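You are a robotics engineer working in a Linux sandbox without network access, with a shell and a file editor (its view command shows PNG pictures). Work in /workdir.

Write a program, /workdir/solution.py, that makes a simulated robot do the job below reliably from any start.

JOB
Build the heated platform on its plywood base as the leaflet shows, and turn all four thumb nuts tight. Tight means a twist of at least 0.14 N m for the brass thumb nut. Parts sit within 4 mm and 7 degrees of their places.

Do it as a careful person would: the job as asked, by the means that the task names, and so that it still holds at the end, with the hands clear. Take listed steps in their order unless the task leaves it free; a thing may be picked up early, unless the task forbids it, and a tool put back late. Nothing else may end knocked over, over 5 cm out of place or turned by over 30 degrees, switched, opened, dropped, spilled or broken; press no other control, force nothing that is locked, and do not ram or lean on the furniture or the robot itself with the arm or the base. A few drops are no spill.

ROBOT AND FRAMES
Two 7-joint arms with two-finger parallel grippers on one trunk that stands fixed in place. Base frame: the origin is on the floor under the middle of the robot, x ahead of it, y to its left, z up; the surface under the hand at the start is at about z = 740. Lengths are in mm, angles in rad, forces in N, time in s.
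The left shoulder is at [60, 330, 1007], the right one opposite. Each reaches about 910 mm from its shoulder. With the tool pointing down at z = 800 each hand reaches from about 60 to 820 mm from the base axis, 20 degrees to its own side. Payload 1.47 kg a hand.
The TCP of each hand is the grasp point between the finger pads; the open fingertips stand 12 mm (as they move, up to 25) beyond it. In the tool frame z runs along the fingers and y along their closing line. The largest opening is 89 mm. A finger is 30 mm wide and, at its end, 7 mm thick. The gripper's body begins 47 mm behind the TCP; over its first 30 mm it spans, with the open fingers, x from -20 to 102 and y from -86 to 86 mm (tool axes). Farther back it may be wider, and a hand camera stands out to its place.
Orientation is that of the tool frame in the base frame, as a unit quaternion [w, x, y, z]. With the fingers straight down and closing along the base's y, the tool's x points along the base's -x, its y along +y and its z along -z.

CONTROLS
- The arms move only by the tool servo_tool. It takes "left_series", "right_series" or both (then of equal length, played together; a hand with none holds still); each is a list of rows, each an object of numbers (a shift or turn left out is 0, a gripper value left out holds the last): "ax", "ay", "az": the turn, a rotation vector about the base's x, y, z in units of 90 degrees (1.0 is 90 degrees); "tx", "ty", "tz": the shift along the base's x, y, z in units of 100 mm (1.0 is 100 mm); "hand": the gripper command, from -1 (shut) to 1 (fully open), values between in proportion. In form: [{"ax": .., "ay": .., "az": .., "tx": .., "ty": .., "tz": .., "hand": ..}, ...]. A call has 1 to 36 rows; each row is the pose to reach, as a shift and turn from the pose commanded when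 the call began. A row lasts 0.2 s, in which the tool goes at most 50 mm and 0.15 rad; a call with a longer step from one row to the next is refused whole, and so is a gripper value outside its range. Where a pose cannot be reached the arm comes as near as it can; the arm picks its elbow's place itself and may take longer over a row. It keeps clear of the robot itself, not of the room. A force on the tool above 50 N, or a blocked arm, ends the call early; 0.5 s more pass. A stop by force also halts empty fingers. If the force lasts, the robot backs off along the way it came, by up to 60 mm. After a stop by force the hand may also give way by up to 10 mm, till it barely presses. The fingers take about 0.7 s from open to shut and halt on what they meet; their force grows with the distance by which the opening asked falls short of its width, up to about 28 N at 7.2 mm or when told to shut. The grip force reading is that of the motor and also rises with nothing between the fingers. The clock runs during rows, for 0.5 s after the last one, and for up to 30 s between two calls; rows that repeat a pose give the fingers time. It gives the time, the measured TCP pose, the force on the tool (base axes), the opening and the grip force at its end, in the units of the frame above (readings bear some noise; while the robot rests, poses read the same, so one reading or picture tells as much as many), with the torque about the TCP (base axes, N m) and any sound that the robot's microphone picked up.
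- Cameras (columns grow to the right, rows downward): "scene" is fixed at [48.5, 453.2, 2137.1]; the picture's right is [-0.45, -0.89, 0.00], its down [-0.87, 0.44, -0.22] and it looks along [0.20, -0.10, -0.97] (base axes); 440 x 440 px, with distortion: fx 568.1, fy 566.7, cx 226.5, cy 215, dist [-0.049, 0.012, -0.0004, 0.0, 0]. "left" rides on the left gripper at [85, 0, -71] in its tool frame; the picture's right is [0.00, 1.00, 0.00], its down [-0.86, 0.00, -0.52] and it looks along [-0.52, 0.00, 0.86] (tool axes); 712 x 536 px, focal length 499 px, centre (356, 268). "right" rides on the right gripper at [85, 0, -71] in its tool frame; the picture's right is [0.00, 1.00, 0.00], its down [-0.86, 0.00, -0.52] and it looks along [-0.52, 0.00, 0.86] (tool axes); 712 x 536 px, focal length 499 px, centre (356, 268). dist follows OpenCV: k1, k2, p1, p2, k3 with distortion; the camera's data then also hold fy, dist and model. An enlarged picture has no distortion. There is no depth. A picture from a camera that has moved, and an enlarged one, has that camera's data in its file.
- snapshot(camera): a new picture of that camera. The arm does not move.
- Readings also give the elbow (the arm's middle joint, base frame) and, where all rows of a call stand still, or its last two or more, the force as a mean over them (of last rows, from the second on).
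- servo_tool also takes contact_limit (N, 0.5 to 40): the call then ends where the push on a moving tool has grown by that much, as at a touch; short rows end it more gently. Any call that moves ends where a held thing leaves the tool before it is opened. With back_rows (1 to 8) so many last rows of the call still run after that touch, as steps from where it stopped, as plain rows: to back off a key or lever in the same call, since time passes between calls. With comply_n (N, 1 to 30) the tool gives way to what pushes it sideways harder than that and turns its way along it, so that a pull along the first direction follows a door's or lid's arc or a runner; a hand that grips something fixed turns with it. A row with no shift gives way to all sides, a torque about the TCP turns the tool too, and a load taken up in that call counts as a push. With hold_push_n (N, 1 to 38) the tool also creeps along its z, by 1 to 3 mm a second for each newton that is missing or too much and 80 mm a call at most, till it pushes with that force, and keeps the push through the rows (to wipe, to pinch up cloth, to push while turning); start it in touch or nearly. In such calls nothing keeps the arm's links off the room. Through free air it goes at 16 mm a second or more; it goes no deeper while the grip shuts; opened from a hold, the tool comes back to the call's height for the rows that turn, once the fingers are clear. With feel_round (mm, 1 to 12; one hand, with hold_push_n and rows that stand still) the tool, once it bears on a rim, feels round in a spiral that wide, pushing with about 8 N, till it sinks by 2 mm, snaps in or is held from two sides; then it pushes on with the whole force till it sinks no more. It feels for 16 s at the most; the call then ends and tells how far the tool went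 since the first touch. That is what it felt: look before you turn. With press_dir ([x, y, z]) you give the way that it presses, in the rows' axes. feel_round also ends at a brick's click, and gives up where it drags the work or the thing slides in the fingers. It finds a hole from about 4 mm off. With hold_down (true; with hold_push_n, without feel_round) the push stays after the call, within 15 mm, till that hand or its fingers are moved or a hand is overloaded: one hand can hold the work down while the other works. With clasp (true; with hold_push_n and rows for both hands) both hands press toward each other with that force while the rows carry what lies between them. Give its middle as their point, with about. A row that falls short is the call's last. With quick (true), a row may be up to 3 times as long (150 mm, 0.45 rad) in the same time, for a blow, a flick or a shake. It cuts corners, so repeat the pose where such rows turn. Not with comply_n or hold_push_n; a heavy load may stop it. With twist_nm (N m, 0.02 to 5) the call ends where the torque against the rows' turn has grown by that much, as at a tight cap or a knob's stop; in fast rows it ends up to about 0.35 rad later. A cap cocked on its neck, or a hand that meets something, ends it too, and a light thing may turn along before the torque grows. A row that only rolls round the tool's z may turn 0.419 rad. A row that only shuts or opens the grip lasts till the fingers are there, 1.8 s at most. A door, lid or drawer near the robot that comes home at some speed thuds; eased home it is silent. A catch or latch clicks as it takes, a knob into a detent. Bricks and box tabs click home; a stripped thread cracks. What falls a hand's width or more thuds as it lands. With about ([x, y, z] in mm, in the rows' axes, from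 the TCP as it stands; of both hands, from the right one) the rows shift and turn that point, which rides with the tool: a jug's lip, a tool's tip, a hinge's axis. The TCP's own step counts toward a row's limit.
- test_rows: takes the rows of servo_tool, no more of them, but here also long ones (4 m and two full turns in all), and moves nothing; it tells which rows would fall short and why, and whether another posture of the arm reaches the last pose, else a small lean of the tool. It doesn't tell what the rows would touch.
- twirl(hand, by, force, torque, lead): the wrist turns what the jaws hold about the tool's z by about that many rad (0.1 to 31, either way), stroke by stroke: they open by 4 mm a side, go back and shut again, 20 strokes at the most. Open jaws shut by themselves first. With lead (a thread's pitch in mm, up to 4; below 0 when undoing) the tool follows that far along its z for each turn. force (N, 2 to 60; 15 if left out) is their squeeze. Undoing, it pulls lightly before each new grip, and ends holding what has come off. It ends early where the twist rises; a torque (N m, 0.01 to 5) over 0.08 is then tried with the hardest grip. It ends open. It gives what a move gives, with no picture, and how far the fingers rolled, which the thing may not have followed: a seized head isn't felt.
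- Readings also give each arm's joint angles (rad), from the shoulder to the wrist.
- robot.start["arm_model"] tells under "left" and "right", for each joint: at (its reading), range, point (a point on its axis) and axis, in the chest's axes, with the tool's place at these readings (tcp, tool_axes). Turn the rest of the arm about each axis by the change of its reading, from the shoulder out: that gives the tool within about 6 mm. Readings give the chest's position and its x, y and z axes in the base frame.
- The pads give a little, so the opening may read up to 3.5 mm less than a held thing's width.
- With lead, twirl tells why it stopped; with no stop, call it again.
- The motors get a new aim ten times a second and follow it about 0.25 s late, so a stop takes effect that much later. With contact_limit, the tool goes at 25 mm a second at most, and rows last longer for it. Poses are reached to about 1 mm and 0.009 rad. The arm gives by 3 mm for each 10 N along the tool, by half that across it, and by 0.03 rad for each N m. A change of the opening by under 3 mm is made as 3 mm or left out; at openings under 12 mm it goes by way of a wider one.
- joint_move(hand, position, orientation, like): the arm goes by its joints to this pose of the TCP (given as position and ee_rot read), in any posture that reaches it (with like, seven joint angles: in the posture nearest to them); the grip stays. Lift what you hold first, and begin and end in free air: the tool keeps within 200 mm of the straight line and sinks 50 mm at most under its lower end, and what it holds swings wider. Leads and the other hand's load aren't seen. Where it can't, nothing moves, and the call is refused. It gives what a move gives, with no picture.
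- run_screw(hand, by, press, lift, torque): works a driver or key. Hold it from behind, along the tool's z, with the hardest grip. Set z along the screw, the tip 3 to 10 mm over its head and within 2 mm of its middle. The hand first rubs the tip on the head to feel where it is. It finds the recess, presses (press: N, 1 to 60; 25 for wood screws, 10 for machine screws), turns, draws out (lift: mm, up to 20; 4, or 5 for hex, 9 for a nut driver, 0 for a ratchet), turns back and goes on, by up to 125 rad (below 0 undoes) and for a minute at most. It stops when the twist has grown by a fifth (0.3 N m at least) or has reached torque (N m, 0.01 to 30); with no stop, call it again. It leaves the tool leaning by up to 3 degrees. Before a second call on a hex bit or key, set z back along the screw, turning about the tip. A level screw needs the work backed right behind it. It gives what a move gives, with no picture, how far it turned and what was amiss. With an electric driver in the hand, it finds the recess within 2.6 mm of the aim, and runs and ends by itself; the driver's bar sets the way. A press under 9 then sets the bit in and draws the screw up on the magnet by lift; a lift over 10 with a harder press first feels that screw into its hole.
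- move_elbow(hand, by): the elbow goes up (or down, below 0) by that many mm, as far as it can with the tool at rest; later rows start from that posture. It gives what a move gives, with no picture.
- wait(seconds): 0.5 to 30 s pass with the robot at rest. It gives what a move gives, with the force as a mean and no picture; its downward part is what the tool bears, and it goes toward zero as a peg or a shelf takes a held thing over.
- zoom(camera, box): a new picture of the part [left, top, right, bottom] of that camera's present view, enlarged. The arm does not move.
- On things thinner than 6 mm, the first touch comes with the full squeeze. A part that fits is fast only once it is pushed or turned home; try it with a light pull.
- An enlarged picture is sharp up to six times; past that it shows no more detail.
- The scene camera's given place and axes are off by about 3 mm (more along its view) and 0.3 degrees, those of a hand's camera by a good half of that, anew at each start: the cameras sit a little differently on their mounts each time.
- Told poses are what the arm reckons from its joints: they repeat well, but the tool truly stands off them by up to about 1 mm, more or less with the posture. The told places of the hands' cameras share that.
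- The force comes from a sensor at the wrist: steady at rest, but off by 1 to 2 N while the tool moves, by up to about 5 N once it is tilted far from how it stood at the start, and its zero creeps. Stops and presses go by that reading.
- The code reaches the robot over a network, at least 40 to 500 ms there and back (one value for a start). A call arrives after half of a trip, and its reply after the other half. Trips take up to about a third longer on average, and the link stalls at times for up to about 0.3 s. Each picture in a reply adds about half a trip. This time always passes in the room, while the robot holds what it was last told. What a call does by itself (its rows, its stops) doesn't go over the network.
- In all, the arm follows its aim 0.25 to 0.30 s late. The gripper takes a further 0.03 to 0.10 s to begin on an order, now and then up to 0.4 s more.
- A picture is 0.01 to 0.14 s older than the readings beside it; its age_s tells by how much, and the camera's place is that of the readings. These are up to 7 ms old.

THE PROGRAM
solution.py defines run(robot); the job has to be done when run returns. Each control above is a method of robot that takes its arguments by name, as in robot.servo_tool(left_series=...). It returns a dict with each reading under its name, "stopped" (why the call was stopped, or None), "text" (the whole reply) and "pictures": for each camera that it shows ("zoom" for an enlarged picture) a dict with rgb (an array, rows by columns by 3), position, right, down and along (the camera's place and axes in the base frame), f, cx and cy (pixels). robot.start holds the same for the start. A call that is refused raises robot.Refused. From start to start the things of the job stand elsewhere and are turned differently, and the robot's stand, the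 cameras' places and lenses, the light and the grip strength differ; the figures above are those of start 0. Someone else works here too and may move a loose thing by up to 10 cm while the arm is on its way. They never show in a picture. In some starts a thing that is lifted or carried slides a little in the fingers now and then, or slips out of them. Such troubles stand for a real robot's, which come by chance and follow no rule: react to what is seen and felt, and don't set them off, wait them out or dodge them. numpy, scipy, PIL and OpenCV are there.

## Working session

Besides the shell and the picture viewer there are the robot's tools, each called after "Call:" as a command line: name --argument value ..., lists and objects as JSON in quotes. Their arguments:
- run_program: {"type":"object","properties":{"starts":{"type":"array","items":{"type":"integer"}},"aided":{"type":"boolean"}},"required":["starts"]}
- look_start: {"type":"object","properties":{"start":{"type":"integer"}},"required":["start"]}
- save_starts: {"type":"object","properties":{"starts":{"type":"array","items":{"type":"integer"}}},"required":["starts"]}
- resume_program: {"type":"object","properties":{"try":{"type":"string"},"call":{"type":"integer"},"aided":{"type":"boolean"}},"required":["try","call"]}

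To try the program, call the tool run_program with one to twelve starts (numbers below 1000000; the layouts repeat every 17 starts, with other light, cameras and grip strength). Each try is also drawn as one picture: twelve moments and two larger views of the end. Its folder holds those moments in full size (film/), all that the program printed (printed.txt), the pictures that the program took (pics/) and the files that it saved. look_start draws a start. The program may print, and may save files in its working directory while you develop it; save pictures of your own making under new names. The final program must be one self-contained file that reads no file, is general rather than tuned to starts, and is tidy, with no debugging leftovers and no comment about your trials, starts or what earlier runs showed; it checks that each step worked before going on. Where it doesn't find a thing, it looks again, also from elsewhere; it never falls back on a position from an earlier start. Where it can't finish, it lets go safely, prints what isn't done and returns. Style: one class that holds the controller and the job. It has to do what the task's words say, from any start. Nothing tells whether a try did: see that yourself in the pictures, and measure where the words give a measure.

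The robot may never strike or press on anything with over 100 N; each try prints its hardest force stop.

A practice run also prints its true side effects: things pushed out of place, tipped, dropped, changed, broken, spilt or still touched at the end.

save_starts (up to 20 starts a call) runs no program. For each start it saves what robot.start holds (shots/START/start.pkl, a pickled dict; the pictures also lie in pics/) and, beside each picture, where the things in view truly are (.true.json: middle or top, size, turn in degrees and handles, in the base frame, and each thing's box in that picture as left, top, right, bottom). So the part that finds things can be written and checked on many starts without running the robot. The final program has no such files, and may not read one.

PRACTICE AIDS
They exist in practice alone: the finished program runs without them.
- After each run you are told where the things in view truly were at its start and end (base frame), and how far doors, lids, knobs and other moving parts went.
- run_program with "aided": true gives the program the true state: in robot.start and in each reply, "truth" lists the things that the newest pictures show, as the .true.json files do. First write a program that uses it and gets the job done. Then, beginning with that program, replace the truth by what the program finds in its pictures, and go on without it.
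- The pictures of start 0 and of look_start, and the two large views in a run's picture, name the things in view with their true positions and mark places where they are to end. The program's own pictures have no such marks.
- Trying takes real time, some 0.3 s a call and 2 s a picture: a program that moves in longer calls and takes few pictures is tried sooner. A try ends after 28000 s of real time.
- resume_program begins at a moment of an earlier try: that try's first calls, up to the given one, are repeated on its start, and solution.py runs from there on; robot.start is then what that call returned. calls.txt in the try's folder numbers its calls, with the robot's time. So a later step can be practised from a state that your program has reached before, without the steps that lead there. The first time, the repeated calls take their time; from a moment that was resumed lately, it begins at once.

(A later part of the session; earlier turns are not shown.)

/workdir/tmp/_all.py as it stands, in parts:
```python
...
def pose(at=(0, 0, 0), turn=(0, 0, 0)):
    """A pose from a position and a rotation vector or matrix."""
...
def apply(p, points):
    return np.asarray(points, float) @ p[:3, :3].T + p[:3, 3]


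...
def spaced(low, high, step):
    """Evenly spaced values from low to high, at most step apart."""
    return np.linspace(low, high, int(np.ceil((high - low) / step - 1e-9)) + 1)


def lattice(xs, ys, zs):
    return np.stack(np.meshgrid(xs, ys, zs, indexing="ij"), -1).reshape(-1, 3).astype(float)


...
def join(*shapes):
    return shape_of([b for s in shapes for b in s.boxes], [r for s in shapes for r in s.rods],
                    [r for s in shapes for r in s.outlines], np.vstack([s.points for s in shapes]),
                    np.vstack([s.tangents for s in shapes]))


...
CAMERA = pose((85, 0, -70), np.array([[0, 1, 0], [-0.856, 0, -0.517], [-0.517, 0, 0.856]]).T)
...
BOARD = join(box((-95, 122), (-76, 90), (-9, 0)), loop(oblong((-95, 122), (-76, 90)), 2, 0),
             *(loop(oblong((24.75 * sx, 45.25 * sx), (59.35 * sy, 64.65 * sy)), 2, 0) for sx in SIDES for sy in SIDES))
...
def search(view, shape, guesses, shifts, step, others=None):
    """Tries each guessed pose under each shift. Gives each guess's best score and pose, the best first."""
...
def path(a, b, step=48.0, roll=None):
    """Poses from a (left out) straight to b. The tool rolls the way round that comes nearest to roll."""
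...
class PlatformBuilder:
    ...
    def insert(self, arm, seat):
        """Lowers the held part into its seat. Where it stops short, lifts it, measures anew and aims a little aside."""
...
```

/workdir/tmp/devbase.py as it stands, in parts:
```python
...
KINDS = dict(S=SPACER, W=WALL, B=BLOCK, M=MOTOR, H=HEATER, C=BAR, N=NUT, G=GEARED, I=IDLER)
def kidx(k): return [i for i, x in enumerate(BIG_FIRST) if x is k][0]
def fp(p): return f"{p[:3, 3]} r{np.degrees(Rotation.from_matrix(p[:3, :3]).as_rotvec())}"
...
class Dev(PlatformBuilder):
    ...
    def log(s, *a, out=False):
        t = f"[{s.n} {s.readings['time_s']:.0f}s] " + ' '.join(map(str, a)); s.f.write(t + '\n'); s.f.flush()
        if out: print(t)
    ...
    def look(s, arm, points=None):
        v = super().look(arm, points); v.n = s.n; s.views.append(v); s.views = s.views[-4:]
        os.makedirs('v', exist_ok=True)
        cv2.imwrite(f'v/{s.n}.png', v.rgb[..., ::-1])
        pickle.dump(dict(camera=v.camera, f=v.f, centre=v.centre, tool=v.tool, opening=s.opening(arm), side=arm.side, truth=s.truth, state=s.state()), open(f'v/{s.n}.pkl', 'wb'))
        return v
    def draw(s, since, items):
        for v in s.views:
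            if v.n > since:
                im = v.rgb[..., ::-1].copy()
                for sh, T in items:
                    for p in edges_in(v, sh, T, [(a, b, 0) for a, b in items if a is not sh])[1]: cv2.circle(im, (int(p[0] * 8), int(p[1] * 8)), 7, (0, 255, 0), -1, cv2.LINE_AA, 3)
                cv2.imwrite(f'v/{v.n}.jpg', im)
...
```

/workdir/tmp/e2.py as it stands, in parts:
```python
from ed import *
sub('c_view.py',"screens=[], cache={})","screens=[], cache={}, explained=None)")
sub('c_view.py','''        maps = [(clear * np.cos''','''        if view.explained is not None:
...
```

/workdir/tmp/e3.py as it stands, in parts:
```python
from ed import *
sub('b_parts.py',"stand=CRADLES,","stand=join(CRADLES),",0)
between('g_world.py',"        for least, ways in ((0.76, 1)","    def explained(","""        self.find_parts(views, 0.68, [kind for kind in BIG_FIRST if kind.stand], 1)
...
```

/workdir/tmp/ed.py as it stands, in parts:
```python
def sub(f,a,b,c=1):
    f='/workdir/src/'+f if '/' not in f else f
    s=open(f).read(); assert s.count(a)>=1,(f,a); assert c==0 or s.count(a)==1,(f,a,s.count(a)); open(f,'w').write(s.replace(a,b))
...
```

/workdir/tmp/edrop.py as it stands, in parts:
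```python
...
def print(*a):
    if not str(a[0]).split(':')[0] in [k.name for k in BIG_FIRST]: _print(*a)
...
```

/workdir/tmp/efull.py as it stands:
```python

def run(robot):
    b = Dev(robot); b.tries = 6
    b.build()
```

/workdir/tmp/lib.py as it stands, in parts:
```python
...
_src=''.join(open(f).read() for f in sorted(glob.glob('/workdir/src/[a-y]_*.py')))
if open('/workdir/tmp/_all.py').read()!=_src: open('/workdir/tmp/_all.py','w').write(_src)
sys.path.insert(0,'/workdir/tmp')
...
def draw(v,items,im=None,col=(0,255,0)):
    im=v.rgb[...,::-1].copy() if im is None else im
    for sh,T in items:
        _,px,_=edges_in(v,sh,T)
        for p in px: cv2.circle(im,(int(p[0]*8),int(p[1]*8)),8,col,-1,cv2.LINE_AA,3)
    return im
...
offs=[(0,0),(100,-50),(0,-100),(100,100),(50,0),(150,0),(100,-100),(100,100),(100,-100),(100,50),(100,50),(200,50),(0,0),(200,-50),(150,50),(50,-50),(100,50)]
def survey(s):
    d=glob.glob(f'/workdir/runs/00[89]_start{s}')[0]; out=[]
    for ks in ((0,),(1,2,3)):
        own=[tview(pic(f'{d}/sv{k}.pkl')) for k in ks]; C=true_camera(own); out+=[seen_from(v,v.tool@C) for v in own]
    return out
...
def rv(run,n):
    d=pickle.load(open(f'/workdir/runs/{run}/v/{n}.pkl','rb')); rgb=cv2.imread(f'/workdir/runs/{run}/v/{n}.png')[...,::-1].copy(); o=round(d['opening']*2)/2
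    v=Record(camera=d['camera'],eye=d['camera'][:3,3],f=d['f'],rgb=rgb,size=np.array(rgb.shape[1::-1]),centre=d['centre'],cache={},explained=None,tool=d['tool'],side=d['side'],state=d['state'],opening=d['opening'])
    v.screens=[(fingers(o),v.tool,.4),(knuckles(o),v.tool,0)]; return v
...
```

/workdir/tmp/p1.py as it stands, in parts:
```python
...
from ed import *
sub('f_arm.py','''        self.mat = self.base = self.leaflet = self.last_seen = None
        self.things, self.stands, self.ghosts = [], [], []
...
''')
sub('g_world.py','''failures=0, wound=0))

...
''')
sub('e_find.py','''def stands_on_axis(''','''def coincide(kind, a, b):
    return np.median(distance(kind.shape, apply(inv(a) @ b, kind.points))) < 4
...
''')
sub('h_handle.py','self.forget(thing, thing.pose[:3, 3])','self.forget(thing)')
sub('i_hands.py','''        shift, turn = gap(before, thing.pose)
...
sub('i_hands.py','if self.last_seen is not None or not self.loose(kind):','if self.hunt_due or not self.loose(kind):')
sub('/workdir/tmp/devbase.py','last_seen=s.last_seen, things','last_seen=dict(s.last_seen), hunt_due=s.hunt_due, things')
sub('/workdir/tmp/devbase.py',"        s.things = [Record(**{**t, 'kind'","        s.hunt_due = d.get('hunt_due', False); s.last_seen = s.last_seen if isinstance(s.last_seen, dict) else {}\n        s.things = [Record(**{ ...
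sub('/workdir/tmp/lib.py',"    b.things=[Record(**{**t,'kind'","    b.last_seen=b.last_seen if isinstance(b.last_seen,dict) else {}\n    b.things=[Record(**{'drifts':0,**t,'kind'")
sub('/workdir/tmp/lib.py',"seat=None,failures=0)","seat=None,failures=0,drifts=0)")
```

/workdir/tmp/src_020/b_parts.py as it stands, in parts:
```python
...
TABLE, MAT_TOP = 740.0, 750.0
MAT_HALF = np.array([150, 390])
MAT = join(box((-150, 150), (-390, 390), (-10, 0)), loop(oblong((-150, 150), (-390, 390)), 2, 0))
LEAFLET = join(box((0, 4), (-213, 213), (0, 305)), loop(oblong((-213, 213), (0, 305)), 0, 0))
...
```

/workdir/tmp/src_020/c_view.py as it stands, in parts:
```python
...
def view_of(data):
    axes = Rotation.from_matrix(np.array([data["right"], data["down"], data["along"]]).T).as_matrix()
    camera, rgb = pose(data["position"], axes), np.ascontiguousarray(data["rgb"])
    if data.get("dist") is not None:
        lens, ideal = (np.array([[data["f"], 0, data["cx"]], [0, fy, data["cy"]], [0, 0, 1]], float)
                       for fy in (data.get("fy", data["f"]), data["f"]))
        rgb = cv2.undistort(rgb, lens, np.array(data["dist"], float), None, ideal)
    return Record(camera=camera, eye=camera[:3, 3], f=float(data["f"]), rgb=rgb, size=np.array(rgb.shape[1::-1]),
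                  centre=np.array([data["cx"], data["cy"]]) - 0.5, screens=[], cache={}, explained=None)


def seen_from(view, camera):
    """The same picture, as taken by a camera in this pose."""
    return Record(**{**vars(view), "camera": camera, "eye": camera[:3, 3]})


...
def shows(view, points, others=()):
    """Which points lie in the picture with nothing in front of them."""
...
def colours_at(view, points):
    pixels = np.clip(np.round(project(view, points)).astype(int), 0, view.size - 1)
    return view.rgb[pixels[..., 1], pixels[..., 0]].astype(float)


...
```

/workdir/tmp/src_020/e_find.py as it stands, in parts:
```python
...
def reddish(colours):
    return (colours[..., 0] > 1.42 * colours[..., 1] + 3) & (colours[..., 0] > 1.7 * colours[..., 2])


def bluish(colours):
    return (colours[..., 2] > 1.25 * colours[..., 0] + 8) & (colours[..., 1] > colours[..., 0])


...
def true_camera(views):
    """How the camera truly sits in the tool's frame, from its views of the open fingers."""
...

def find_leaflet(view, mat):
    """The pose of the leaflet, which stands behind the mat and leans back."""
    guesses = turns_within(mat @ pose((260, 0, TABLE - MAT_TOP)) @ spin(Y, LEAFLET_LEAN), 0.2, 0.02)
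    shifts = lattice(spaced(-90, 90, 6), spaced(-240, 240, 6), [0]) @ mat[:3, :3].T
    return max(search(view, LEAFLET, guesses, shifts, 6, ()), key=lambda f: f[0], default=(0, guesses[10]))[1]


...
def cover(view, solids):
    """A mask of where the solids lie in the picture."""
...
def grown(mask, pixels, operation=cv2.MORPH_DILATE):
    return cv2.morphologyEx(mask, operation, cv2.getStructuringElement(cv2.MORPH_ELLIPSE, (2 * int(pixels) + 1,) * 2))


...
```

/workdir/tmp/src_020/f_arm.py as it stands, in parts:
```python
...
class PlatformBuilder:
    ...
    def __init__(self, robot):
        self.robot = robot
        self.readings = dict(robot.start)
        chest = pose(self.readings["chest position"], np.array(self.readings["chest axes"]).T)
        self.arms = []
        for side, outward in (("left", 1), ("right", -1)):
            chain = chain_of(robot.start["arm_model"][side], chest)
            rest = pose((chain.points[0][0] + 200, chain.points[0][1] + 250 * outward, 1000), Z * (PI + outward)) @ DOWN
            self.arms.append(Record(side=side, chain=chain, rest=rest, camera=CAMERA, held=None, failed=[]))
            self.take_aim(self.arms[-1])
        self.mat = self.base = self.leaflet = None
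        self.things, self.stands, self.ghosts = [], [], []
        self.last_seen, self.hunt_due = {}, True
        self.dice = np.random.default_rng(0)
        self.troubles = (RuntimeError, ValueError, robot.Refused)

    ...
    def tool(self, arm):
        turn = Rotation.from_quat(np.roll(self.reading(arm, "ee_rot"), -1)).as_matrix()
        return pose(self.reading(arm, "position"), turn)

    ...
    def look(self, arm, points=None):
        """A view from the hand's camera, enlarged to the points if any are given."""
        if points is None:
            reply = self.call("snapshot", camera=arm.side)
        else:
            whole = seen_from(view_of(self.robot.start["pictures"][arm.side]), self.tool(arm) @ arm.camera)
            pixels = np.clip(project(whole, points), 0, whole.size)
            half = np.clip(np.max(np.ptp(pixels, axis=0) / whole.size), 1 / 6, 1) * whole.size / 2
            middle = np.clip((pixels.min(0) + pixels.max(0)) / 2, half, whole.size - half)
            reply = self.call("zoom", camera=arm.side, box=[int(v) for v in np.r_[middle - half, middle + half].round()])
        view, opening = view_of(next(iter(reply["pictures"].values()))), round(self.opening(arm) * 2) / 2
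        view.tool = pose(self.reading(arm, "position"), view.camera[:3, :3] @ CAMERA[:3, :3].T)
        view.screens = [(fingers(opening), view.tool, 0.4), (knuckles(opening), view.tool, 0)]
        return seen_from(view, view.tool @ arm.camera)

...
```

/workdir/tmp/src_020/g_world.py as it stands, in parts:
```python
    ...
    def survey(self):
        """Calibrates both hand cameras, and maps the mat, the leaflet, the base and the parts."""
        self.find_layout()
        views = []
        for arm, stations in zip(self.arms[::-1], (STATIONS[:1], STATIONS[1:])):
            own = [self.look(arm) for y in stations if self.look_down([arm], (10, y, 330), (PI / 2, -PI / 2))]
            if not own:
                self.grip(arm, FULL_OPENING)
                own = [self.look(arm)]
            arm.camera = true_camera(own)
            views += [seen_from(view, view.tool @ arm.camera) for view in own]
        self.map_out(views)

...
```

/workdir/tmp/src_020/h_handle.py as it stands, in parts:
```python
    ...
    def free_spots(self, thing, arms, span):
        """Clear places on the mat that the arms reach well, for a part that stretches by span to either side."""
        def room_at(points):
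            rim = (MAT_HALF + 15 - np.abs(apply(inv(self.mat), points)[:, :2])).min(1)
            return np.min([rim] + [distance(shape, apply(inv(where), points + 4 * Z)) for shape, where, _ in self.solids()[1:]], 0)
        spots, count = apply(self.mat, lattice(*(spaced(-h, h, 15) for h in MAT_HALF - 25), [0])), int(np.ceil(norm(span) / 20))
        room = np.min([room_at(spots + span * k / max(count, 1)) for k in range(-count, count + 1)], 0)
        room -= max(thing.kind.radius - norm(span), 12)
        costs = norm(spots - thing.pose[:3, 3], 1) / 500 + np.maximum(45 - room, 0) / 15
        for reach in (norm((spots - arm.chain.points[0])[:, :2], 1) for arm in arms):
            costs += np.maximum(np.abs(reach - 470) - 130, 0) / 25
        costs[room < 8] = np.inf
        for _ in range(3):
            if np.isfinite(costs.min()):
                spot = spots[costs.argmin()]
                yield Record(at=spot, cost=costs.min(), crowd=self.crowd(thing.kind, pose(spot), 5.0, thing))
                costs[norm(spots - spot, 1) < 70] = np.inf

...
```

```bash
cd /workdir && python3 - <<'EOF'
import sys; sys.path.insert(0,'/workdir/tmp')
from ed import *
sub('h_handle.py','''        costs[room < 8] = np.inf
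''','''        costs += np.where(room < 8, np.inf, min(thing.moves, 4) * self.dice.random(len(spots)))
''')
sub('b_parts.py','''MAT_HALF = np.array([150, 390])
''','''MAT_HALF, MAT_COLOUR = np.array([150, 390]), np.array([100, 135, 168])
''')
sub('c_view.py','''def seen_from(view, camera):
    """The same picture, as taken by a camera in this pose."""
    return Record(**{**vars(view), "camera": camera, "eye": camera[:3, 3]})
''','''def seen_from(view, camera, gains=1):
    """The same picture, as taken by a camera in this pose and with its colours scaled by the gains."""
    return Record(**{**vars(view), "camera": camera, "eye": camera[:3, 3], "rgb": np.float32(gains) * view.rgb, "cache": {}})
''')
sub('e_find.py','''def find_leaflet(''','''def true_gains(views, mat):
    """The gains that give the mat its usual colour in a camera's views."""
    points = apply(mat, lattice(*(spaced(-h, h, 10) for h in MAT_HALF - 20), [0]))
    colours = np.vstack([colours_at(view, points[shows(view, points)]) for view in views])
    colours = colours[colours[:, 2] > 1.1 * colours[:, 0]]
    return MAT_COLOUR / np.median(colours, 0) if len(colours) > 30 else 1


def find_leaflet(''')
sub('f_arm.py','camera=CAMERA, held=None','camera=CAMERA, gains=1, held=None')
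sub('f_arm.py','return seen_from(view, view.tool @ arm.camera)','return seen_from(view, view.tool @ arm.camera, arm.gains)')
sub('g_world.py','''            arm.camera = true_camera(own)
            views += [seen_from(view, view.tool @ arm.camera) for view in own]''','''            arm.camera, arm.gains = true_camera(own), true_gains(own, self.mat)
            views += [seen_from(view, view.tool @ arm.camera, arm.gains) for view in own]''')
sub('/workdir/tmp/lib.py',"C=true_camera(own); out+=[seen_from(v,v.tool@C) for v in own]","C=true_camera(own); g=true_gains(own,pose((403+offs[s][0],290+offs[s][1],750))); out+=[seen_from(v,v.tool@C,g) for v in own]")
sub('/workdir/tmp/devbase.py',"cv2.imwrite(f'v/{s.n}.png', v.rgb[..., ::-1])","cv2.imwrite(f'v/{s.n}.png', u8(v.rgb))")
sub('/workdir/tmp/devbase.py',"im = v.rgb[..., ::-1].copy()","im = u8(v.rgb)")
sub('/workdir/tmp/devbase.py',"def kidx(k)","def u8(rgb): return np.clip(rgb[..., ::-1] + 0.5, 0, 255).astype(np.uint8).copy()\ndef kidx(k)")
sub('/workdir/tmp/lib.py',"im=v.rgb[...,::-1].copy() if im is None else im","im=np.clip(v.rgb[...,::-1],0,255).astype(np.uint8).copy() if im is None else im")
EOF
grep -n "\.rgb" src/*.py | cut -c1-170; cd tmp; python3 -c "import lib"; cp o7.txt o7_old.txt; (OMP_NUM_THREADS=1 timeout 550 python3 t7.py 0 1 2 3 4 5 6 7 8 > oa.txt 2>&1 &) ; OMP_NUM_THREADS=1 timeout 550 python3 t7.py 9 10 11 12 13 14 15 16 > ob.txt; sleep 20; cat oa.txt ob.txt | sed -E 's/\[[0-9. ]+\] \[[0-9. ]+\]//'
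```

```text
src/c_view.py:23:    return Record(**{**vars(view), "camera": camera, "eye": camera[:3, 3], "rgb": np.float32(gains) * view.rgb, "cache": {}})
src/c_view.py:56:    return view.rgb[pixels[..., 1], pixels[..., 0]].astype(float)
src/c_view.py:75:        view.cache[sigma] = cv2.GaussianBlur(np.sqrt(view.rgb.astype(np.float32) * 255 + 1500), (0, 0), sigma)
src/e_find.py:77:    mask = np.zeros(view.rgb.shape[:2], np.uint8)
src/e_find.py:101:    mask = np.zeros(view.rgb.shape[:2], np.uint8)
src/e_find.py:117:    apart = cv2.distanceTransform(np.uint8(sum(patches, np.zeros(view.rgb.shape[:2])) == 0), cv2.DIST_L2, 3)
src/e_find.py:128:    bare, colours = bare > grown(cover(view, [(BOARD, board)]), 2 * scale), view.rgb.astype(np.float32)
src/e_find.py:145:    return filled(grown(np.uint8(bare & ~reddish(view.rgb.astype(np.float32))), 3.5 * scale, cv2.MORPH_OPEN))
src/e_find.py:279:    red = np.sum(reddish(view.rgb[patch > 0].astype(float)))
9 time 15  missing []  5
10 time 17  missing []  5
11 time 13  missing []  5
12 time 28  missing ['motor']  5
   off roller motor [360.0, -108.0, 764.0] 13 [99  0]
13 time 19  missing [] blo0.84/90 5
14 time 28  missing ['motor'] spa0.99/90 5
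   off roller motor [418.0, -43.0, 765.0] 0 [99  0]
15 time 24  missing [] wal0.80 rol0.78 bar0.80 5
16 time 29  missing [] nut0.75 nut0.75 5
```

```bash
cd /workdir && python3 - <<'EOF'
import sys; sys.path.insert(0,'/workdir/tmp')
from ed import *
sub('c_view.py','view.rgb.astype(np.float32) * 255','view.rgb * 255')
sub('c_view.py','np.ascontiguousarray(data["rgb"])','np.ascontiguousarray(data["rgb"], np.float32)')
sub('c_view.py','pixels[..., 0]].astype(float)','pixels[..., 0]]')
sub('e_find.py','''    bare, colours = bare > grown(cover(view, [(BOARD, board)]), 2 * scale), view.rgb.astype(np.float32)
    odd = (slope > 22) | (bare & ~bluish(colours)) | (reddish(colours) & (colours[..., 0] > 130))''','''    bare = bare > grown(cover(view, [(BOARD, board)]), 2 * scale)
    odd = (slope > 22) | (bare & ~bluish(view.rgb)) | (reddish(view.rgb) & (view.rgb[..., 0] > 130))''')
sub('e_find.py','reddish(view.rgb.astype(np.float32))','reddish(view.rgb)')
sub('e_find.py','view.rgb[patch > 0].astype(float)','view.rgb[patch > 0]')
sub('/workdir/tmp/lib.py',"[...,::-1].copy(); o=round","[...,::-1].astype(np.float32); o=round")
EOF
./mk tmp/efull.py; sleep 30; cat tmp/oa.txt | sed -E 's/\[[0-9. ]+\] \[[0-9. ]+\]//'; cd tmp; OMP_NUM_THREADS=1 timeout 200 python3 t7.py 7; cp -r ../src/* src_020/
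```

```text
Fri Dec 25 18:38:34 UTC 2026
0 time 14  missing [] rol0.79 5
1 time 19  missing [] blo0.93/90 blo0.82/90 5
2 time 16  missing [] blo0.81/90 5
3 time 16  missing []  5
4 time 15  missing [] bar0.77 spa0.80 5
5 time 24  missing [] bar0.79 nut0.82/90 bar0.72 5
6 time 23  missing [] blo0.93/90 5
7 time 39  missing [] rol0.79 bar0.76 blo0.92/90 nut0.87/90 5
8 time 34  missing [] blo0.79 bar0.75 5
7 time 30 [403.6 290.2] [423.4 302.4] missing [] rol0.79 bar0.76 blo0.92/90 nut0.87/90 5
```

```bash
cd /workdir && cat tmp/equick.py && sed -i 's/b.tries = [0-9]*/b.tries = 10/' tmp/equick.py tmp/efull.py && ./mk tmp/equick.py
```

```text
def run(robot):
    b = Dev(robot); b.tries = 7
    b.skip = lambda nut: sum(t.kind is NUT and t.seat is not None for t in b.things) != 2
    b.build()
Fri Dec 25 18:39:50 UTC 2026
```

Call:
run_program --starts '[116,131,136,105]' --aided true

```text
start 116: the program ran to its end; ended at 843 s after 389 calls; force stops 0; side effects: none; picture: runs/023_start116/film.png
truly, at the start (base frame, mm): platform wall middle [681.0, 602.0, 767.0], turned -90.0 degrees; clamp bar middle [432.0, 437.0, 755.0], turned 66.0 degrees; idler roller middle [558.0, 505.0, 769.0], turned -90.0 degrees; platform wall middle [681.0, 78.0, 767.0], turned -90.0 degrees; clamp bar middle [418.0, 205.0, 755.0], turned -170.0 degrees; geared roller middle [564.0, 175.0, 769.0], turned -90.0 degrees; nylon spacer middle [450.0, 744.0, 747.0], turned -18.0 degrees; bearing block middle [717.0, 532.0, 751.0], turned 98.0 degrees; nylon spacer middle [505.0, 612.0, 761.0], turned -66.0 degrees; bearing block middle [558.0, 553.0, 761.0], turned 174.0 degrees; nylon spacer middle [476.0, 540.0, 761.0], turned -166.0 degrees; bearing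 block middle [439.0, 630.0, 761.0], turned -16.0 degrees; nylon spacer middle [488.0, 680.0, 761.0], turned 62.0 degrees; bearing block middle [443.0, 575.0, 761.0], turned 0.0 degrees; platform heater middle [589.0, 650.0, 768.0], turned -90.0 degrees; roller motor middle [418.0, -43.0, 765.0], turned 145.0 degrees
truly, at the end (base frame, mm): platform wall middle [635.0, 353.0, 767.0], turned -91.0 degrees; clamp bar middle [619.0, 353.0, 788.0], turned 89.0 degrees; idler roller middle [574.0, 426.0, 779.0], turned -91.0 degrees; platform wall middle [511.0, 354.0, 767.0], turned -90.0 degrees; clamp bar middle [528.0, 354.0, 789.0], turned -91.0 degrees; geared roller middle [578.0, 281.0, 779.0], turned -91.0 degrees; bearing block middle [637.0, 425.0, 776.0], turned 89.0 degrees; nylon spacer middle [619.0, 307.0, 771.0], turned -127.0 degrees; bearing block middle [635.0, 281.0, 776.0], turned 89.0 degrees; nylon spacer middle [620.0, 398.0, 771.0], turned 173.0 degrees; bearing block middle [511.0, 282.0, 776.0], turned -91.0 degrees; nylon spacer middle [528.0, 400.0, 771.0], turned 15.0 degrees; bearing block middle [512.0, 426.0, 776.0], turned -90.0 degrees; platform heater middle [573.0, 353.0, 790.0], turned -91.0 degrees; roller motor middle [618.0, 252.0, 775.0], turned -90.0 degrees; brass thumb nut middle [527.0, 308.0, 804.0], turned 109.0 degrees
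[10 22s] survey missing ['motor'] base [572.67 352.13 758.81] r[  0.    -0.   -89.94] real 76
[15 68s] HUNT ['motor'] -> [] [('motor', '[421.07 -37.36 749.63] r[ -0.02  -0.   144.98]', 0.89, 'truth roller motor [1.24 0.5  0.37] yaw 145.0 tilt 0')] 46s
[131 288s] TROUBLE wall it slipped out of the fingers 
wall: it slipped out of the fingers
[133 290s] HUNT ['wall'] -> [] [('wall', '[680.37  78.34 758.42] r[-0.01 -0.03 90.17]', 0.93, 'truth platform wall [ 0.63 -0.34  0.83] yaw -90.0 tilt 0')] 2s
[173 351s] TROUBLE bearing block it is not where it was 
bearing block: it is not where it was
[175 356s] HUNT ['bearing block'] -> [] [('bearing block', '[487.22 560.09 760.84] r[ 0.04  0.   -5.82]', 0.95, 'truth bearing block [-0.22 -0.09  0.16] yaw 174.0 tilt 0')] 5s
The platform is built.

start 131: the program ran to its end; ended at 793 s after 380 calls; force stops 0; side effects: none; picture: runs/023_start131/film.png
truly, at the start (base frame, mm): platform wall middle [531.0, 552.0, 767.0], turned -90.0 degrees; clamp bar middle [270.0, 440.0, 755.0], turned 50.0 degrees; idler roller middle [408.0, 455.0, 769.0], turned -90.0 degrees; platform wall middle [531.0, 28.0, 767.0], turned -90.0 degrees; clamp bar middle [285.0, 214.0, 755.0], turned -90.0 degrees; geared roller middle [413.0, 125.0, 769.0], turned -90.0 degrees; nylon spacer middle [327.0, 635.0, 761.0], turned -14.0 degrees; bearing block middle [473.0, 525.0, 761.0], turned -90.0 degrees; nylon spacer middle [364.0, 671.0, 761.0], turned 49.0 degrees; bearing block middle [441.0, 493.0, 761.0], turned -147.0 degrees; nylon spacer middle [289.0, 635.0, 761.0], turned -90.0 degrees; bearing block middle [363.0, 515.0, 761.0], turned -1.0 degrees; nylon spacer middle [332.0, 582.0, 761.0], turned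 -128.0 degrees; bearing block middle [321.0, 542.0, 761.0], turned 35.0 degrees; platform heater middle [439.0, 600.0, 768.0], turned -90.0 degrees; roller motor middle [360.0, -108.0, 764.0], turned 25.0 degrees
truly, at the end (base frame, mm): platform wall middle [486.0, 303.0, 767.0], turned -90.0 degrees; clamp bar middle [378.0, 303.0, 789.0], turned 89.0 degrees; idler roller middle [425.0, 375.0, 779.0], turned -90.0 degrees; platform wall middle [362.0, 304.0, 767.0], turned -90.0 degrees; clamp bar middle [470.0, 303.0, 788.0], turned -91.0 degrees; geared roller middle [429.0, 231.0, 779.0], turned -90.0 degrees; nylon spacer middle [469.0, 257.0, 771.0], turned -29.0 degrees; bearing block middle [485.0, 231.0, 776.0], turned -90.0 degrees; nylon spacer middle [377.0, 258.0, 771.0], turned 36.0 degrees; bearing block middle [486.0, 375.0, 776.0], turned -90.0 degrees; nylon spacer middle [378.0, 349.0, 771.0], turned -121.0 degrees; bearing block middle [362.0, 375.0, 776.0], turned -90.0 degrees; nylon spacer middle [470.0, 349.0, 771.0], turned -135.0 degrees; bearing block middle [361.0, 232.0, 776.0], turned -90.0 degrees; platform heater middle [424.0, 303.0, 790.0], turned -90.0 degrees; roller motor middle [468.0, 201.0, 775.0], turned -90.0 degrees
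[10 21s] survey missing ['motor'] base [422.05 303.5  758.78] r[  0.    -0.   -90.07] real 77
[13 50s] HUNT ['motor'] -> [] [('motor', '[ 361.83 -111.13  744.49] r[12.24 -2.63 26.64]', 0.73, 'truth roller motor [ 1.47 -0.19  3.4 ] yaw 25.0 tilt 13')] 29s
[98 210s] TROUBLE wall it slipped out of the fingers 
wall: it slipped out of the fingers
[100 213s] HUNT ['wall'] -> [] [('wall', '[490.87  87.4  758.29] r[-0.09 -0.08 90.3 ]', 0.78, 'truth platform wall [ 2.14 -0.4   0.96] yaw -90.0 tilt 8')] 3s
The platform is built.

start 136: the program ran to its end; ended at 791 s after 380 calls; force stops 0; side effects: none; picture: runs/023_start136/film.png
truly, at the start (base frame, mm): platform wall middle [531.0, 552.0, 767.0], turned -90.0 degrees; clamp bar middle [304.0, 407.0, 755.0], turned -72.0 degrees; idler roller middle [408.0, 455.0, 769.0], turned -90.0 degrees; platform wall middle [531.0, 28.0, 767.0], turned -90.0 degrees; clamp bar middle [285.0, 214.0, 755.0], turned -90.0 degrees; geared roller middle [414.0, 125.0, 769.0], turned -90.0 degrees; nylon spacer middle [357.0, 628.0, 761.0], turned 17.0 degrees; bearing block middle [505.0, 521.0, 761.0], turned 44.0 degrees; nylon spacer middle [310.0, 591.0, 761.0], turned 28.0 degrees; bearing block middle [355.0, 665.0, 761.0], turned -53.0 degrees; nylon spacer middle [308.0, 637.0, 761.0], turned -30.0 degrees; bearing block middle [411.0, 678.0, 761.0], turned 46.0 degrees; nylon spacer middle [381.0, 513.0, 761.0], turned 33.0 degrees; bearing block middle [327.0, 491.0, 761.0], turned -133.0 degrees; platform heater middle [439.0, 600.0, 768.0], turned -90.0 degrees; roller motor middle [291.0, -90.0, 765.0], turned -147.0 degrees
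truly, at the end (base frame, mm): platform wall middle [485.0, 304.0, 767.0], turned -89.0 degrees; clamp bar middle [469.0, 304.0, 788.0], turned -89.0 degrees; idler roller middle [422.0, 376.0, 779.0], turned -89.0 degrees; platform wall middle [361.0, 303.0, 767.0], turned -90.0 degrees; clamp bar middle [378.0, 304.0, 789.0], turned -90.0 degrees; geared roller middle [430.0, 232.0, 779.0], turned -89.0 degrees; nylon spacer middle [377.0, 350.0, 771.0], turned 8.0 degrees; bearing block middle [484.0, 377.0, 776.0], turned 91.0 degrees; nylon spacer middle [470.0, 258.0, 771.0], turned -19.0 degrees; bearing block middle [361.0, 375.0, 776.0], turned -89.0 degrees; nylon spacer middle [378.0, 258.0, 771.0], turned -17.0 degrees; bearing block middle [362.0, 231.0, 776.0], turned -90.0 degrees; nylon spacer middle [469.0, 350.0, 771.0], turned 26.0 degrees; bearing block middle [486.0, 233.0, 776.0], turned -89.0 degrees; platform heater middle [424.0, 303.0, 790.0], turned -90.0 degrees; roller motor middle [470.0, 203.0, 775.0], turned -90.0 degrees
[10 21s] survey missing [] base [423.52 301.95 758.86] r[ -0.     0.   -89.97] real 62
[186 298s] TROUBLE motor it slipped out of the fingers 
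motor: it slipped out of the fingers
[188 301s] HUNT ['motor'] -> [] [('motor', '[284.9  -85.62 749.69] r[  -0.05   -0.03 -145.89]', 0.91, 'truth roller motor [-0.11 -1.17  0.31] yaw -146.0 tilt 0')] 3s
[330 674s] TROUBLE geared roller it slipped out of the fingers 
geared roller: it slipped out of the fingers
[332 678s] HUNT ['geared roller'] -> [] [('geared roller', '[364.26 132.01 761.35] r[   2.08   -4.69 -132.17]', 0.77, 'truth geared roller [ 0.41 -2.    0.34] yaw -131.0 tilt 18')] 4s
[340 703s] TROUBLE geared roller it met something on the way down 
geared roller: it met something on the way down
[347 716s] HUNT ['geared roller'] -> [] [('geared roller', '[363.62 132.38 761.31] r[   2.07   -4.67 -132.08]', 0.8, 'truth geared roller [ 1.05 -1.37  0.38] yaw -131.0 tilt 18')] 2s
The platform is built.

start 105: the program ran to its end; ended at 812 s after 357 calls; force stops 0; side effects: none; picture: runs/023_start105/film.png
truly, at the start (base frame, mm): platform wall middle [631.0, 652.0, 767.0], turned -90.0 degrees; clamp bar middle [399.0, 500.0, 755.0], turned -107.0 degrees; idler roller middle [508.0, 555.0, 769.0], turned -90.0 degrees; platform wall middle [631.0, 128.0, 767.0], turned -90.0 degrees; clamp bar middle [385.0, 314.0, 755.0], turned -90.0 degrees; geared roller middle [514.0, 225.0, 769.0], turned -90.0 degrees; nylon spacer middle [493.0, 587.0, 761.0], turned 123.0 degrees; bearing block middle [553.0, 607.0, 761.0], turned -2.0 degrees; nylon spacer middle [505.0, 777.0, 761.0], turned -157.0 degrees; bearing block middle [451.0, 760.0, 761.0], turned -44.0 degrees; nylon spacer middle [433.0, 617.0, 761.0], turned 165.0 degrees; bearing block middle [423.0, 675.0, 761.0], turned -120.0 degrees; nylon spacer middle [446.0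, 721.0, 761.0], turned 39.0 degrees; bearing block middle [393.0, 625.0, 761.0], turned 0.0 degrees; platform heater middle [539.0, 700.0, 768.0], turned -90.0 degrees; roller motor middle [563.0, 96.0, 765.0], turned 77.0 degrees
truly, at the end (base frame, mm): platform wall middle [585.0, 403.0, 767.0], turned -90.0 degrees; clamp bar middle [569.0, 402.0, 788.0], turned -91.0 degrees; idler roller middle [524.0, 476.0, 779.0], turned -90.0 degrees; platform wall middle [461.0, 404.0, 767.0], turned -91.0 degrees; clamp bar middle [477.0, 404.0, 789.0], turned -91.0 degrees; geared roller middle [528.0, 332.0, 779.0], turned -90.0 degrees; nylon spacer middle [570.0, 449.0, 771.0], turned 118.0 degrees; bearing block middle [586.0, 475.0, 776.0], turned -90.0 degrees; bearing block middle [461.0, 332.0, 776.0], turned -91.0 degrees; nylon spacer middle [568.0, 357.0, 771.0], turned 144.0 degrees; bearing block middle [462.0, 476.0, 776.0], turned -91.0 degrees; nylon spacer middle [478.0, 450.0, 771.0], turned 20.0 degrees; bearing block middle [585.0, 331.0, 776.0], turned -90.0 degrees; platform heater middle [523.0, 403.0, 790.0], turned -91.0 degrees; roller motor middle [567.0, 302.0, 775.0], turned -91.0 degrees; brass thumb nut middle [476.0, 358.0, 804.0], turned -166.0 degrees
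[10 23s] survey missing [] base [523.69 401.66 759.08] r[  0.    -0.   -90.01] real 76
[294 692s] TROUBLE thumb nut the fingers did not close on it 
thumb nut: the fingers did not close on it
[296 694s] HUNT ['thumb nut'] -> [] [('thumb nut', '[550.27  72.98 757.92] r[ 0. -0. -0.]', 0.82, 'no truth')] 2s
The platform is built.
```

```bash
cd /workdir; W=250 ./lg 023_start136 326 366; echo; W=250 ./lg 023_start105 286 300 a
```

```text
[326 667s] inspect geared roller [409.21 125.13 767.19] r[40.82 39.56 -82.76] d[-0.01 -0.23 0.04] r[0. -0.01 0.02] [0.77 0.76 0.49 0.49] tr[0.3 -0.14 1.74] yaw -90.0 tilt 0
[330 674s] l 6r [15.34 101.8 63.33] 1.9s -> [415.6 227.5 855.8] F [1.4 -0.4 -1.2] o 0.0 22.9 stopped in row 6 the held thing left the tool; 
[330 674s] TROUBLE geared roller it slipped out of the fingers 
[332 678s] HUNT ['geared roller'] -> [] [('geared roller', '[364.26 132.01 761.35] r[2.08 -4.69 -132.17]', 0.77, 'tr[0.41 -2. 0.34] yaw -131.0 tilt 18')] 4s
[332 678s] choose geared roller [364.26 132.01 761.35] direct left cost 6.4 w 16 open [22.0, 20.0] tool [0. -36. 20.62] r[127.28 127.28 0.] tilts [4, 30] 2.2cpu
[334 690s] inspect geared roller [364.21 131.5 761.29] r[2.07 -4.67 -132.17] d[-0.05 -0.51 -0.06] r[0.01 0.01 0.] [0.9 0.9] tr[0.47 -1.49 0.39] yaw -131.0 tilt 18
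[339 697s] measure hold d[0.13 -0.05 0.13] r[0. -0.12 -0.03] base d[-1.45 1.42 -0.84] r[-0.25 0.08 0.16] [1. 1. 1. 1. 0.99 0.58] in base [73.71 1.13 82.55] r[0.08 29.96 -0.09] tr[1.26 -0.56 0.51] yaw -90.0 tilt 47
[340 703s] l 11r [-1.08 1.45 -47.29] {cl8} 5.6s -> [387.2 222.4 825.3] F [1.4 -0.5 -1.4] o 15.6 27.8 stopped in row 10 
[340 703s] TROUBLE geared roller it met something on the way down 
[343 711s] l 20r [-0.13 0.01 -46.7] {cl3} 3.6s -> [336.4 156.5 779.1] F [1. -0.1 -0.1] o 15.6 27.9 stopped in row 15 
[343 711s] lower left 14.79 d[-0.14 -0.12 14.79] r[-0.03 0. -0.11]
[347 716s] HUNT ['geared roller'] -> [] [('geared roller', '[363.62 132.38 761.31] r[2.07 -4.67 -132.08]', 0.8, 'tr[1.05 -1.37 0.38] yaw -131.0 tilt 18')] 2s
[347 716s] choose geared roller [363.62 132.38 761.31] direct right cost 6.8 w 16 open [22.0, 20.0] tool [0. -33. 20.5] r[127.28 127.28 0.] tilts [4, 30] 3.5cpu
[350 730s] inspect geared roller [363.54 130.86 761.26] r[2.08 -4.71 -132.27] d[-0.09 -1.52 -0.05] r[-0.02 -0.02 -0.19] [0.96 0.96] tr[1.14 0.16 0.42] yaw -131.0 tilt 18
[355 738s] measure hold d[-0.04 0.06 -0.12] r[0. 0.25 0.02] base d[0.38 -1.59 0.24] r[-0.01 -0.05 -0.33] [0.96 0.55 0.96 0.96 0.96 0.77] in base [69.85 0.25 83.23] r[0.2 29.97 0.42] tr[1.28 0.15 0.55] yaw -89.0 tilt 47
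[357 743s] measure hold d[0.07 -0.04 0.05] r[0. -0.1 0.01] base d[0.05 -0.04 0.12] r[0.09 -0.08 0.19] [0.99 0.64 0.99 0.99 0.99 0.68] in base [71.82 0.16 34.68] r[0.02 29.81 -0.3] tr[1.17 0.34 0.1] yaw -90.0 tilt 47
[359 749s] lower left 0.11 d[0.61 0.25 0.11] r[0.22 0.05 0.29]
[360 749s] measure hold d[0.01 0.01 0.04] r[-0. -0.04 -0.03] base d[0.28 0.04 0.24] r[-0.06 0.1 -0.04] [0.88 0.52 0.59 0.64 0.88 0.65] in base [71.62 0.31 18.78] r[-0.01 30.02 0.33] tr[1.74 0.03 0.69] yaw -89.0 tilt 47
[360 749s] fits True d[0.31 0.38 -0.22] r[0. -0.07 0.32]
[363 755s] review [0.99] in base [71.54 0.22 18.71] tr[1.83 -0.03 0.72] yaw -89.0 tilt 45
[363 755s] fits True d[0.22 0.47 -0.29] r[0. -0.54 -0.05]
[363 755s] fits True d[0.22 0.47 -0.29] r[0. -0.54 -0.05]
[363 755s] INSTALL geared roller [72. 0. 19.] True 99s real 1638
[363 755s] choose idler roller [408.89 453.83 768.46] direct left cost 3.5 w 16 open [26.0, 22.0] tool [0. 0. 17.93] r[127.28 127.28 0.] tilts [0, 30] 2.6cpu
[366 765s] inspect idler roller [407.64 455.08 768.27] r[-0.06 0.05 -89.81] d[-1.26 1.25 -0.18] r[-0. 0.07 0.18] [0.88 0.89] tr[0.36 -0.08 0.73] yaw -90.0 tilt 0

[286 677s] l twirl {'by': 13.5, 'torque': 0.2, 'lead': 0.7} 61.1s -> [568.6 355.6 822.8] F [0.2 -0.2 -0.4] o 32.0 0.2 the twist at the wrist rose to the torque asked for
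[286 677s] TEXT fingers rolled: 11.24 | strokes: 7 | stopped: the twist at the wrist rose to the torque asked for
[287 678s] l 1r [0. 0. 0.] h-0.28 1.0s -> [568.6 355.6 822.8] F [0.1 -0.2 -0.3] o 32.0 0.0 
[288 680s] l 3r [0.15 -0.49 40.] 1.4s -> [568.5 356.1 862.7] F [0.1 -0.2 -0.5] o 32.0 0.1 
[288 680s] INSTALL thumb nut [46. 46. 41.6] True 199s real 1576
[288 680s] choose thumb nut [527.04 9.93 757.87] direct left cost 3.1 w 22 open [32.0, 28.0] tool [0. 0. 20.31] r[127.28 127.28 0.] tilts [0, 0] 1.8cpu
[289 684s] l 10r [-41.71 -345.18 -44.62] h-0.28 4.8s -> [526.6 9.6 818.1] F [0.5 -0.1 -0.2] o 32.0 0.1 
[290 684s] inspect thumb nut [526.7 9.66 758.07] r[0. 0. -0.] d[-0.34 -0.27 0.2] r[-0.01 0. -0.] [0.86 0.86] no truth
[291 688s] l 9r [-0.11 -0.1 -39.76] {cl7} 3.3s -> [527.1 9.8 777.9] F [0. -0.2 -0.4] o 32.0 0.1 
[292 689s] l 1r [0. 0. 0.] h-1.00 1.4s -> [527. 9.9 778.] F [0.1 0.1 -0.3] o 0.0 21.9 
[293 691s] l 1r [0. 0. 0.] h-0.28 1.4s -> [527. 9.9 778.] F [0.2 0. -0.4] o 32.0 0.1 
[294 692s] l 3r [0. -0. 40.] 1.4s -> [527.1 9.7 818.7] F [0.4 -0.3 -0.5] o 32.0 0.0 
[294 692s] TROUBLE thumb nut the fingers did not close on it 
[295 694s] l 5r [0.04 39.56 136.71] h1.00 1.9s -> [526.7 49.5 955.4] F [0.2 -0.3 -0.5] o 88.8 0.1 
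[296 694s] HUNT ['thumb nut'] -> [] [('thumb nut', '[550.27 72.98 757.92] r[0. -0. -0.]', 0.82, 'no truth')] 2s
[296 694s] choose thumb nut [550.27 72.98 757.92] direct left cost 2.7 w 22 open [32.0, 28.0] tool [0. 0. 18.46] r[127.28 127.28 0.] tilts [0, 0] 2.0cpu
[297 701s] l 8r [23.55 23.66 -138.83] h-0.28 6.7s -> [549.9 72.9 815.9] F [0.2 -0.1 -0.3] o 31.6 0.0 
[298 701s] inspect thumb nut [550.63 71.97 758.18] r[0. -0.01 0.] d[0.36 -1.01 0.26] r[0. -0.01 0.] [0.85 0.86] no truth
[299 704s] l 9r [0.46 -0.99 -39.6] {cl7} 3.3s -> [551. 72.7 776.5] F [0.5 -0.1 -0.3] o 31.6 0.0 
[300 705s] l 1r [0. 0. 0.] h-1.00 1.1s -> [550.6 72.1 776.5] F [0.4 -0.1 -0.3] o 21.6 27.4 
```

```bash
cd /workdir && python3 - <<'EOF'
import re,glob
for f in sorted(glob.glob('runs/0*/log.txt')):
    cur=[];out=[]
    for l in open(f):
        m=re.search(r'fingers rolled: ([-\d.]+).*?strokes: (\d+)(.*)',l)
        if m: cur.append((float(m[1]),m[3]))
        if 'INSTALL thumb' in l or 'TROUBLE tighten' in l:
            if cur: out.append('%.1f'%sum(c[0] for c in cur)+('' if 'rose to the torque' in cur[-1][1] else '?'+cur[-1][1][:50])+''.join('['+c[1][:60]+']' for c in cur[:-1] if 'None' not in c[1] and c[1].strip()))
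            cur=[]
    if out: print(f[5:-8],' '.join(out)[:300])
EOF
grep -h -i -E "sound|heard" runs/0*/log.txt | sed -E 's/^\[[0-9]+ [0-9]+s\] +//' | cut -c1-140 | sed -E 's/[0-9.]+/N/g' | sort | uniq -c | sort -rn | head; W=250 ./lg 019_start79 255 275 a
```

```text
010_start0 42.8
010_start4 99.8? | stopped: the grip shut on nothing[ | stopped: the twist at the wrist rose to the torque asked ]
011_start12 37.9 38.6 38.1 38.9
011_start18 38.0 38.7
011_start22 37.8 37.8 37.9 37.9
014_start28 37.4? | stopped: the grip shut on nothing -2.0?[ | stopped: the twist at the wrist rose to the torque asked ] 2.8[ | stopped: the twist at the wrist rose to the torque asked ] 0.0
014_start30 37.6
014_start33 38.1
014_start48 37.7
015_start36 38.2
015_start41 37.9
016_start35 37.5
016_start39 38.5
016_start50 38.2
019_start67 37.6 38.0 37.8 38.0
019_start79 38.4 38.1 38.4 38.0
019_start81 38.5 38.3 38.2 38.2
023_start105 38.3
023_start116 38.0
023_start131 38.2
023_start136 37.8
      1 TEXT left joints allow a turn about the tool's z of: [N, -N] | heard: thud
[255 415s] l 3r [-0.05 -0.88 4.15] h-0.28 1.6s -> [669.7 397.3 866.8] F [0.2 0.4 0.5] o 32.0 0.1 
[257 415s] review [0.89] in base [-44.75 45.96 46.62] no truth
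[258 419s] l 9r [0.24 -0.01 -39.58] {cl7} 4.3s -> [670.2 397.1 827.5] F [0.3 0.3 0.3] o 32.0 0.1 
[259 420s] l 1r [0. 0. 0.] h-0.28 {cl7} 0.9s -> [670. 397. 827.4] F [0. 0.3 0.6] o 32.0 0.0 
[260 468s] l twirl {'by': 13.5, 'torque': 0.2, 'lead': 0.7} 48.5s -> [669.7 396.3 826.8] F [0.1 0.3 0.4] o 32.4 0.1 
[260 468s] TEXT fingers rolled: 13.509 | strokes: 6
[261 469s] l 1r [0.09 1.06 -1.16] h-0.28 {cl7} 0.9s -> [669.2 397.4 825.6] F [0.2 0. 0.1] o 32.4 0.1 
[262 526s] l twirl {'by': 13.5, 'torque': 0.2, 'lead': 0.7} 56.8s -> [668.7 397.7 823.8] F [0.2 0. 0.] o 32.4 0.1 
[262 526s] TEXT fingers rolled: 13.509 | strokes: 6
[263 527s] l 1r [1.09 -0.34 0.33] h-0.28 {cl7} 0.9s -> [669.8 397.5 823.9] F [0.3 0.4 0.3] o 32.4 0.1 
[264 583s] l twirl {'by': 13.5, 'torque': 0.2, 'lead': 0.7} 55.7s -> [668.3 397.4 823.2] F [0.3 0.4 -0.1] o 32.4 0.1 the twist at the wrist rose to the torque asked for
[264 583s] TEXT fingers rolled: 11.345 | strokes: 7 | stopped: the twist at the wrist rose to the torque asked for
[265 584s] l 1r [0. 0. 0.] h-0.28 0.8s -> [668.3 397.4 823.2] F [0.1 0.2 0.] o 32.4 0.0 
[266 585s] l 3r [0.4 -0.01 40.] 1.3s -> [668.8 397.1 863.2] F [0.2 0.6 -0.5] o 32.4 0.1 
[266 585s] INSTALL thumb nut [-46. 46. 41.6] True 196s real 1813
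[266 585s] choose thumb nut [662.45 20. 757.88] direct left cost 2.6 w 22 open [32.0, 28.0] tool [0. 0. 18.42] r[127.28 127.28 0.] tilts [0, 0] 2.1cpu
[267 590s] l 10r [-6.23 -377.42 -46.9] h-0.28 5.0s -> [662.2 20.3 815.7] F [-0.1 0.4 -0.3] o 32.4 0.0 
[268 590s] inspect thumb nut [662.66 20.03 758.07] r[0.05 0.01 -0.] d[0.21 0.03 0.2] r[0.02 -0. -0.] [0.9 0.9] no truth
[269 593s] l 9r [0.34 -0.12 -39.5] {cl7} 2.8s -> [662.8 20.1 776.6] F [0. -0.1 -0.2] o 32.4 0.1 
[270 594s] l 1r [0. 0. 0.] h-1.00 1.1s -> [662.8 20.1 776.8] F [0.1 0.1 0.2] o 22.0 25.7 
[271 595s] l 2r [0. 0. 8.] {cl15} 1.1s -> [662.7 20.2 785.1] F [0.3 0.3 -0.3] o 22.0 25.4 
[272 597s] l 9r [5.78 286.59 60.05] 2.6s -> [668.8 306.8 845.4] F [0. 0.2 -0.4] o 22.0 25.9 
[274 597s] measure hold d[-0.07 0.03 -0.08] r[0.01 -0.16 0.] base d[-0.24 -0.79 0.3] r[-0.04 -0.05 0.32] [0.89 0.9 0.89 0.92 0.92 0.86] in base [45.27 46.25 66.62] r[-0.38 0.01 -54.65] no truth
[275 601s] l 3r [-0.12 -0.55 -8.07] {cl8} 3.3s -> [669.2 306.5 836.6] F [0.2 0.4 -0.1] o 22.0 26.1 
```

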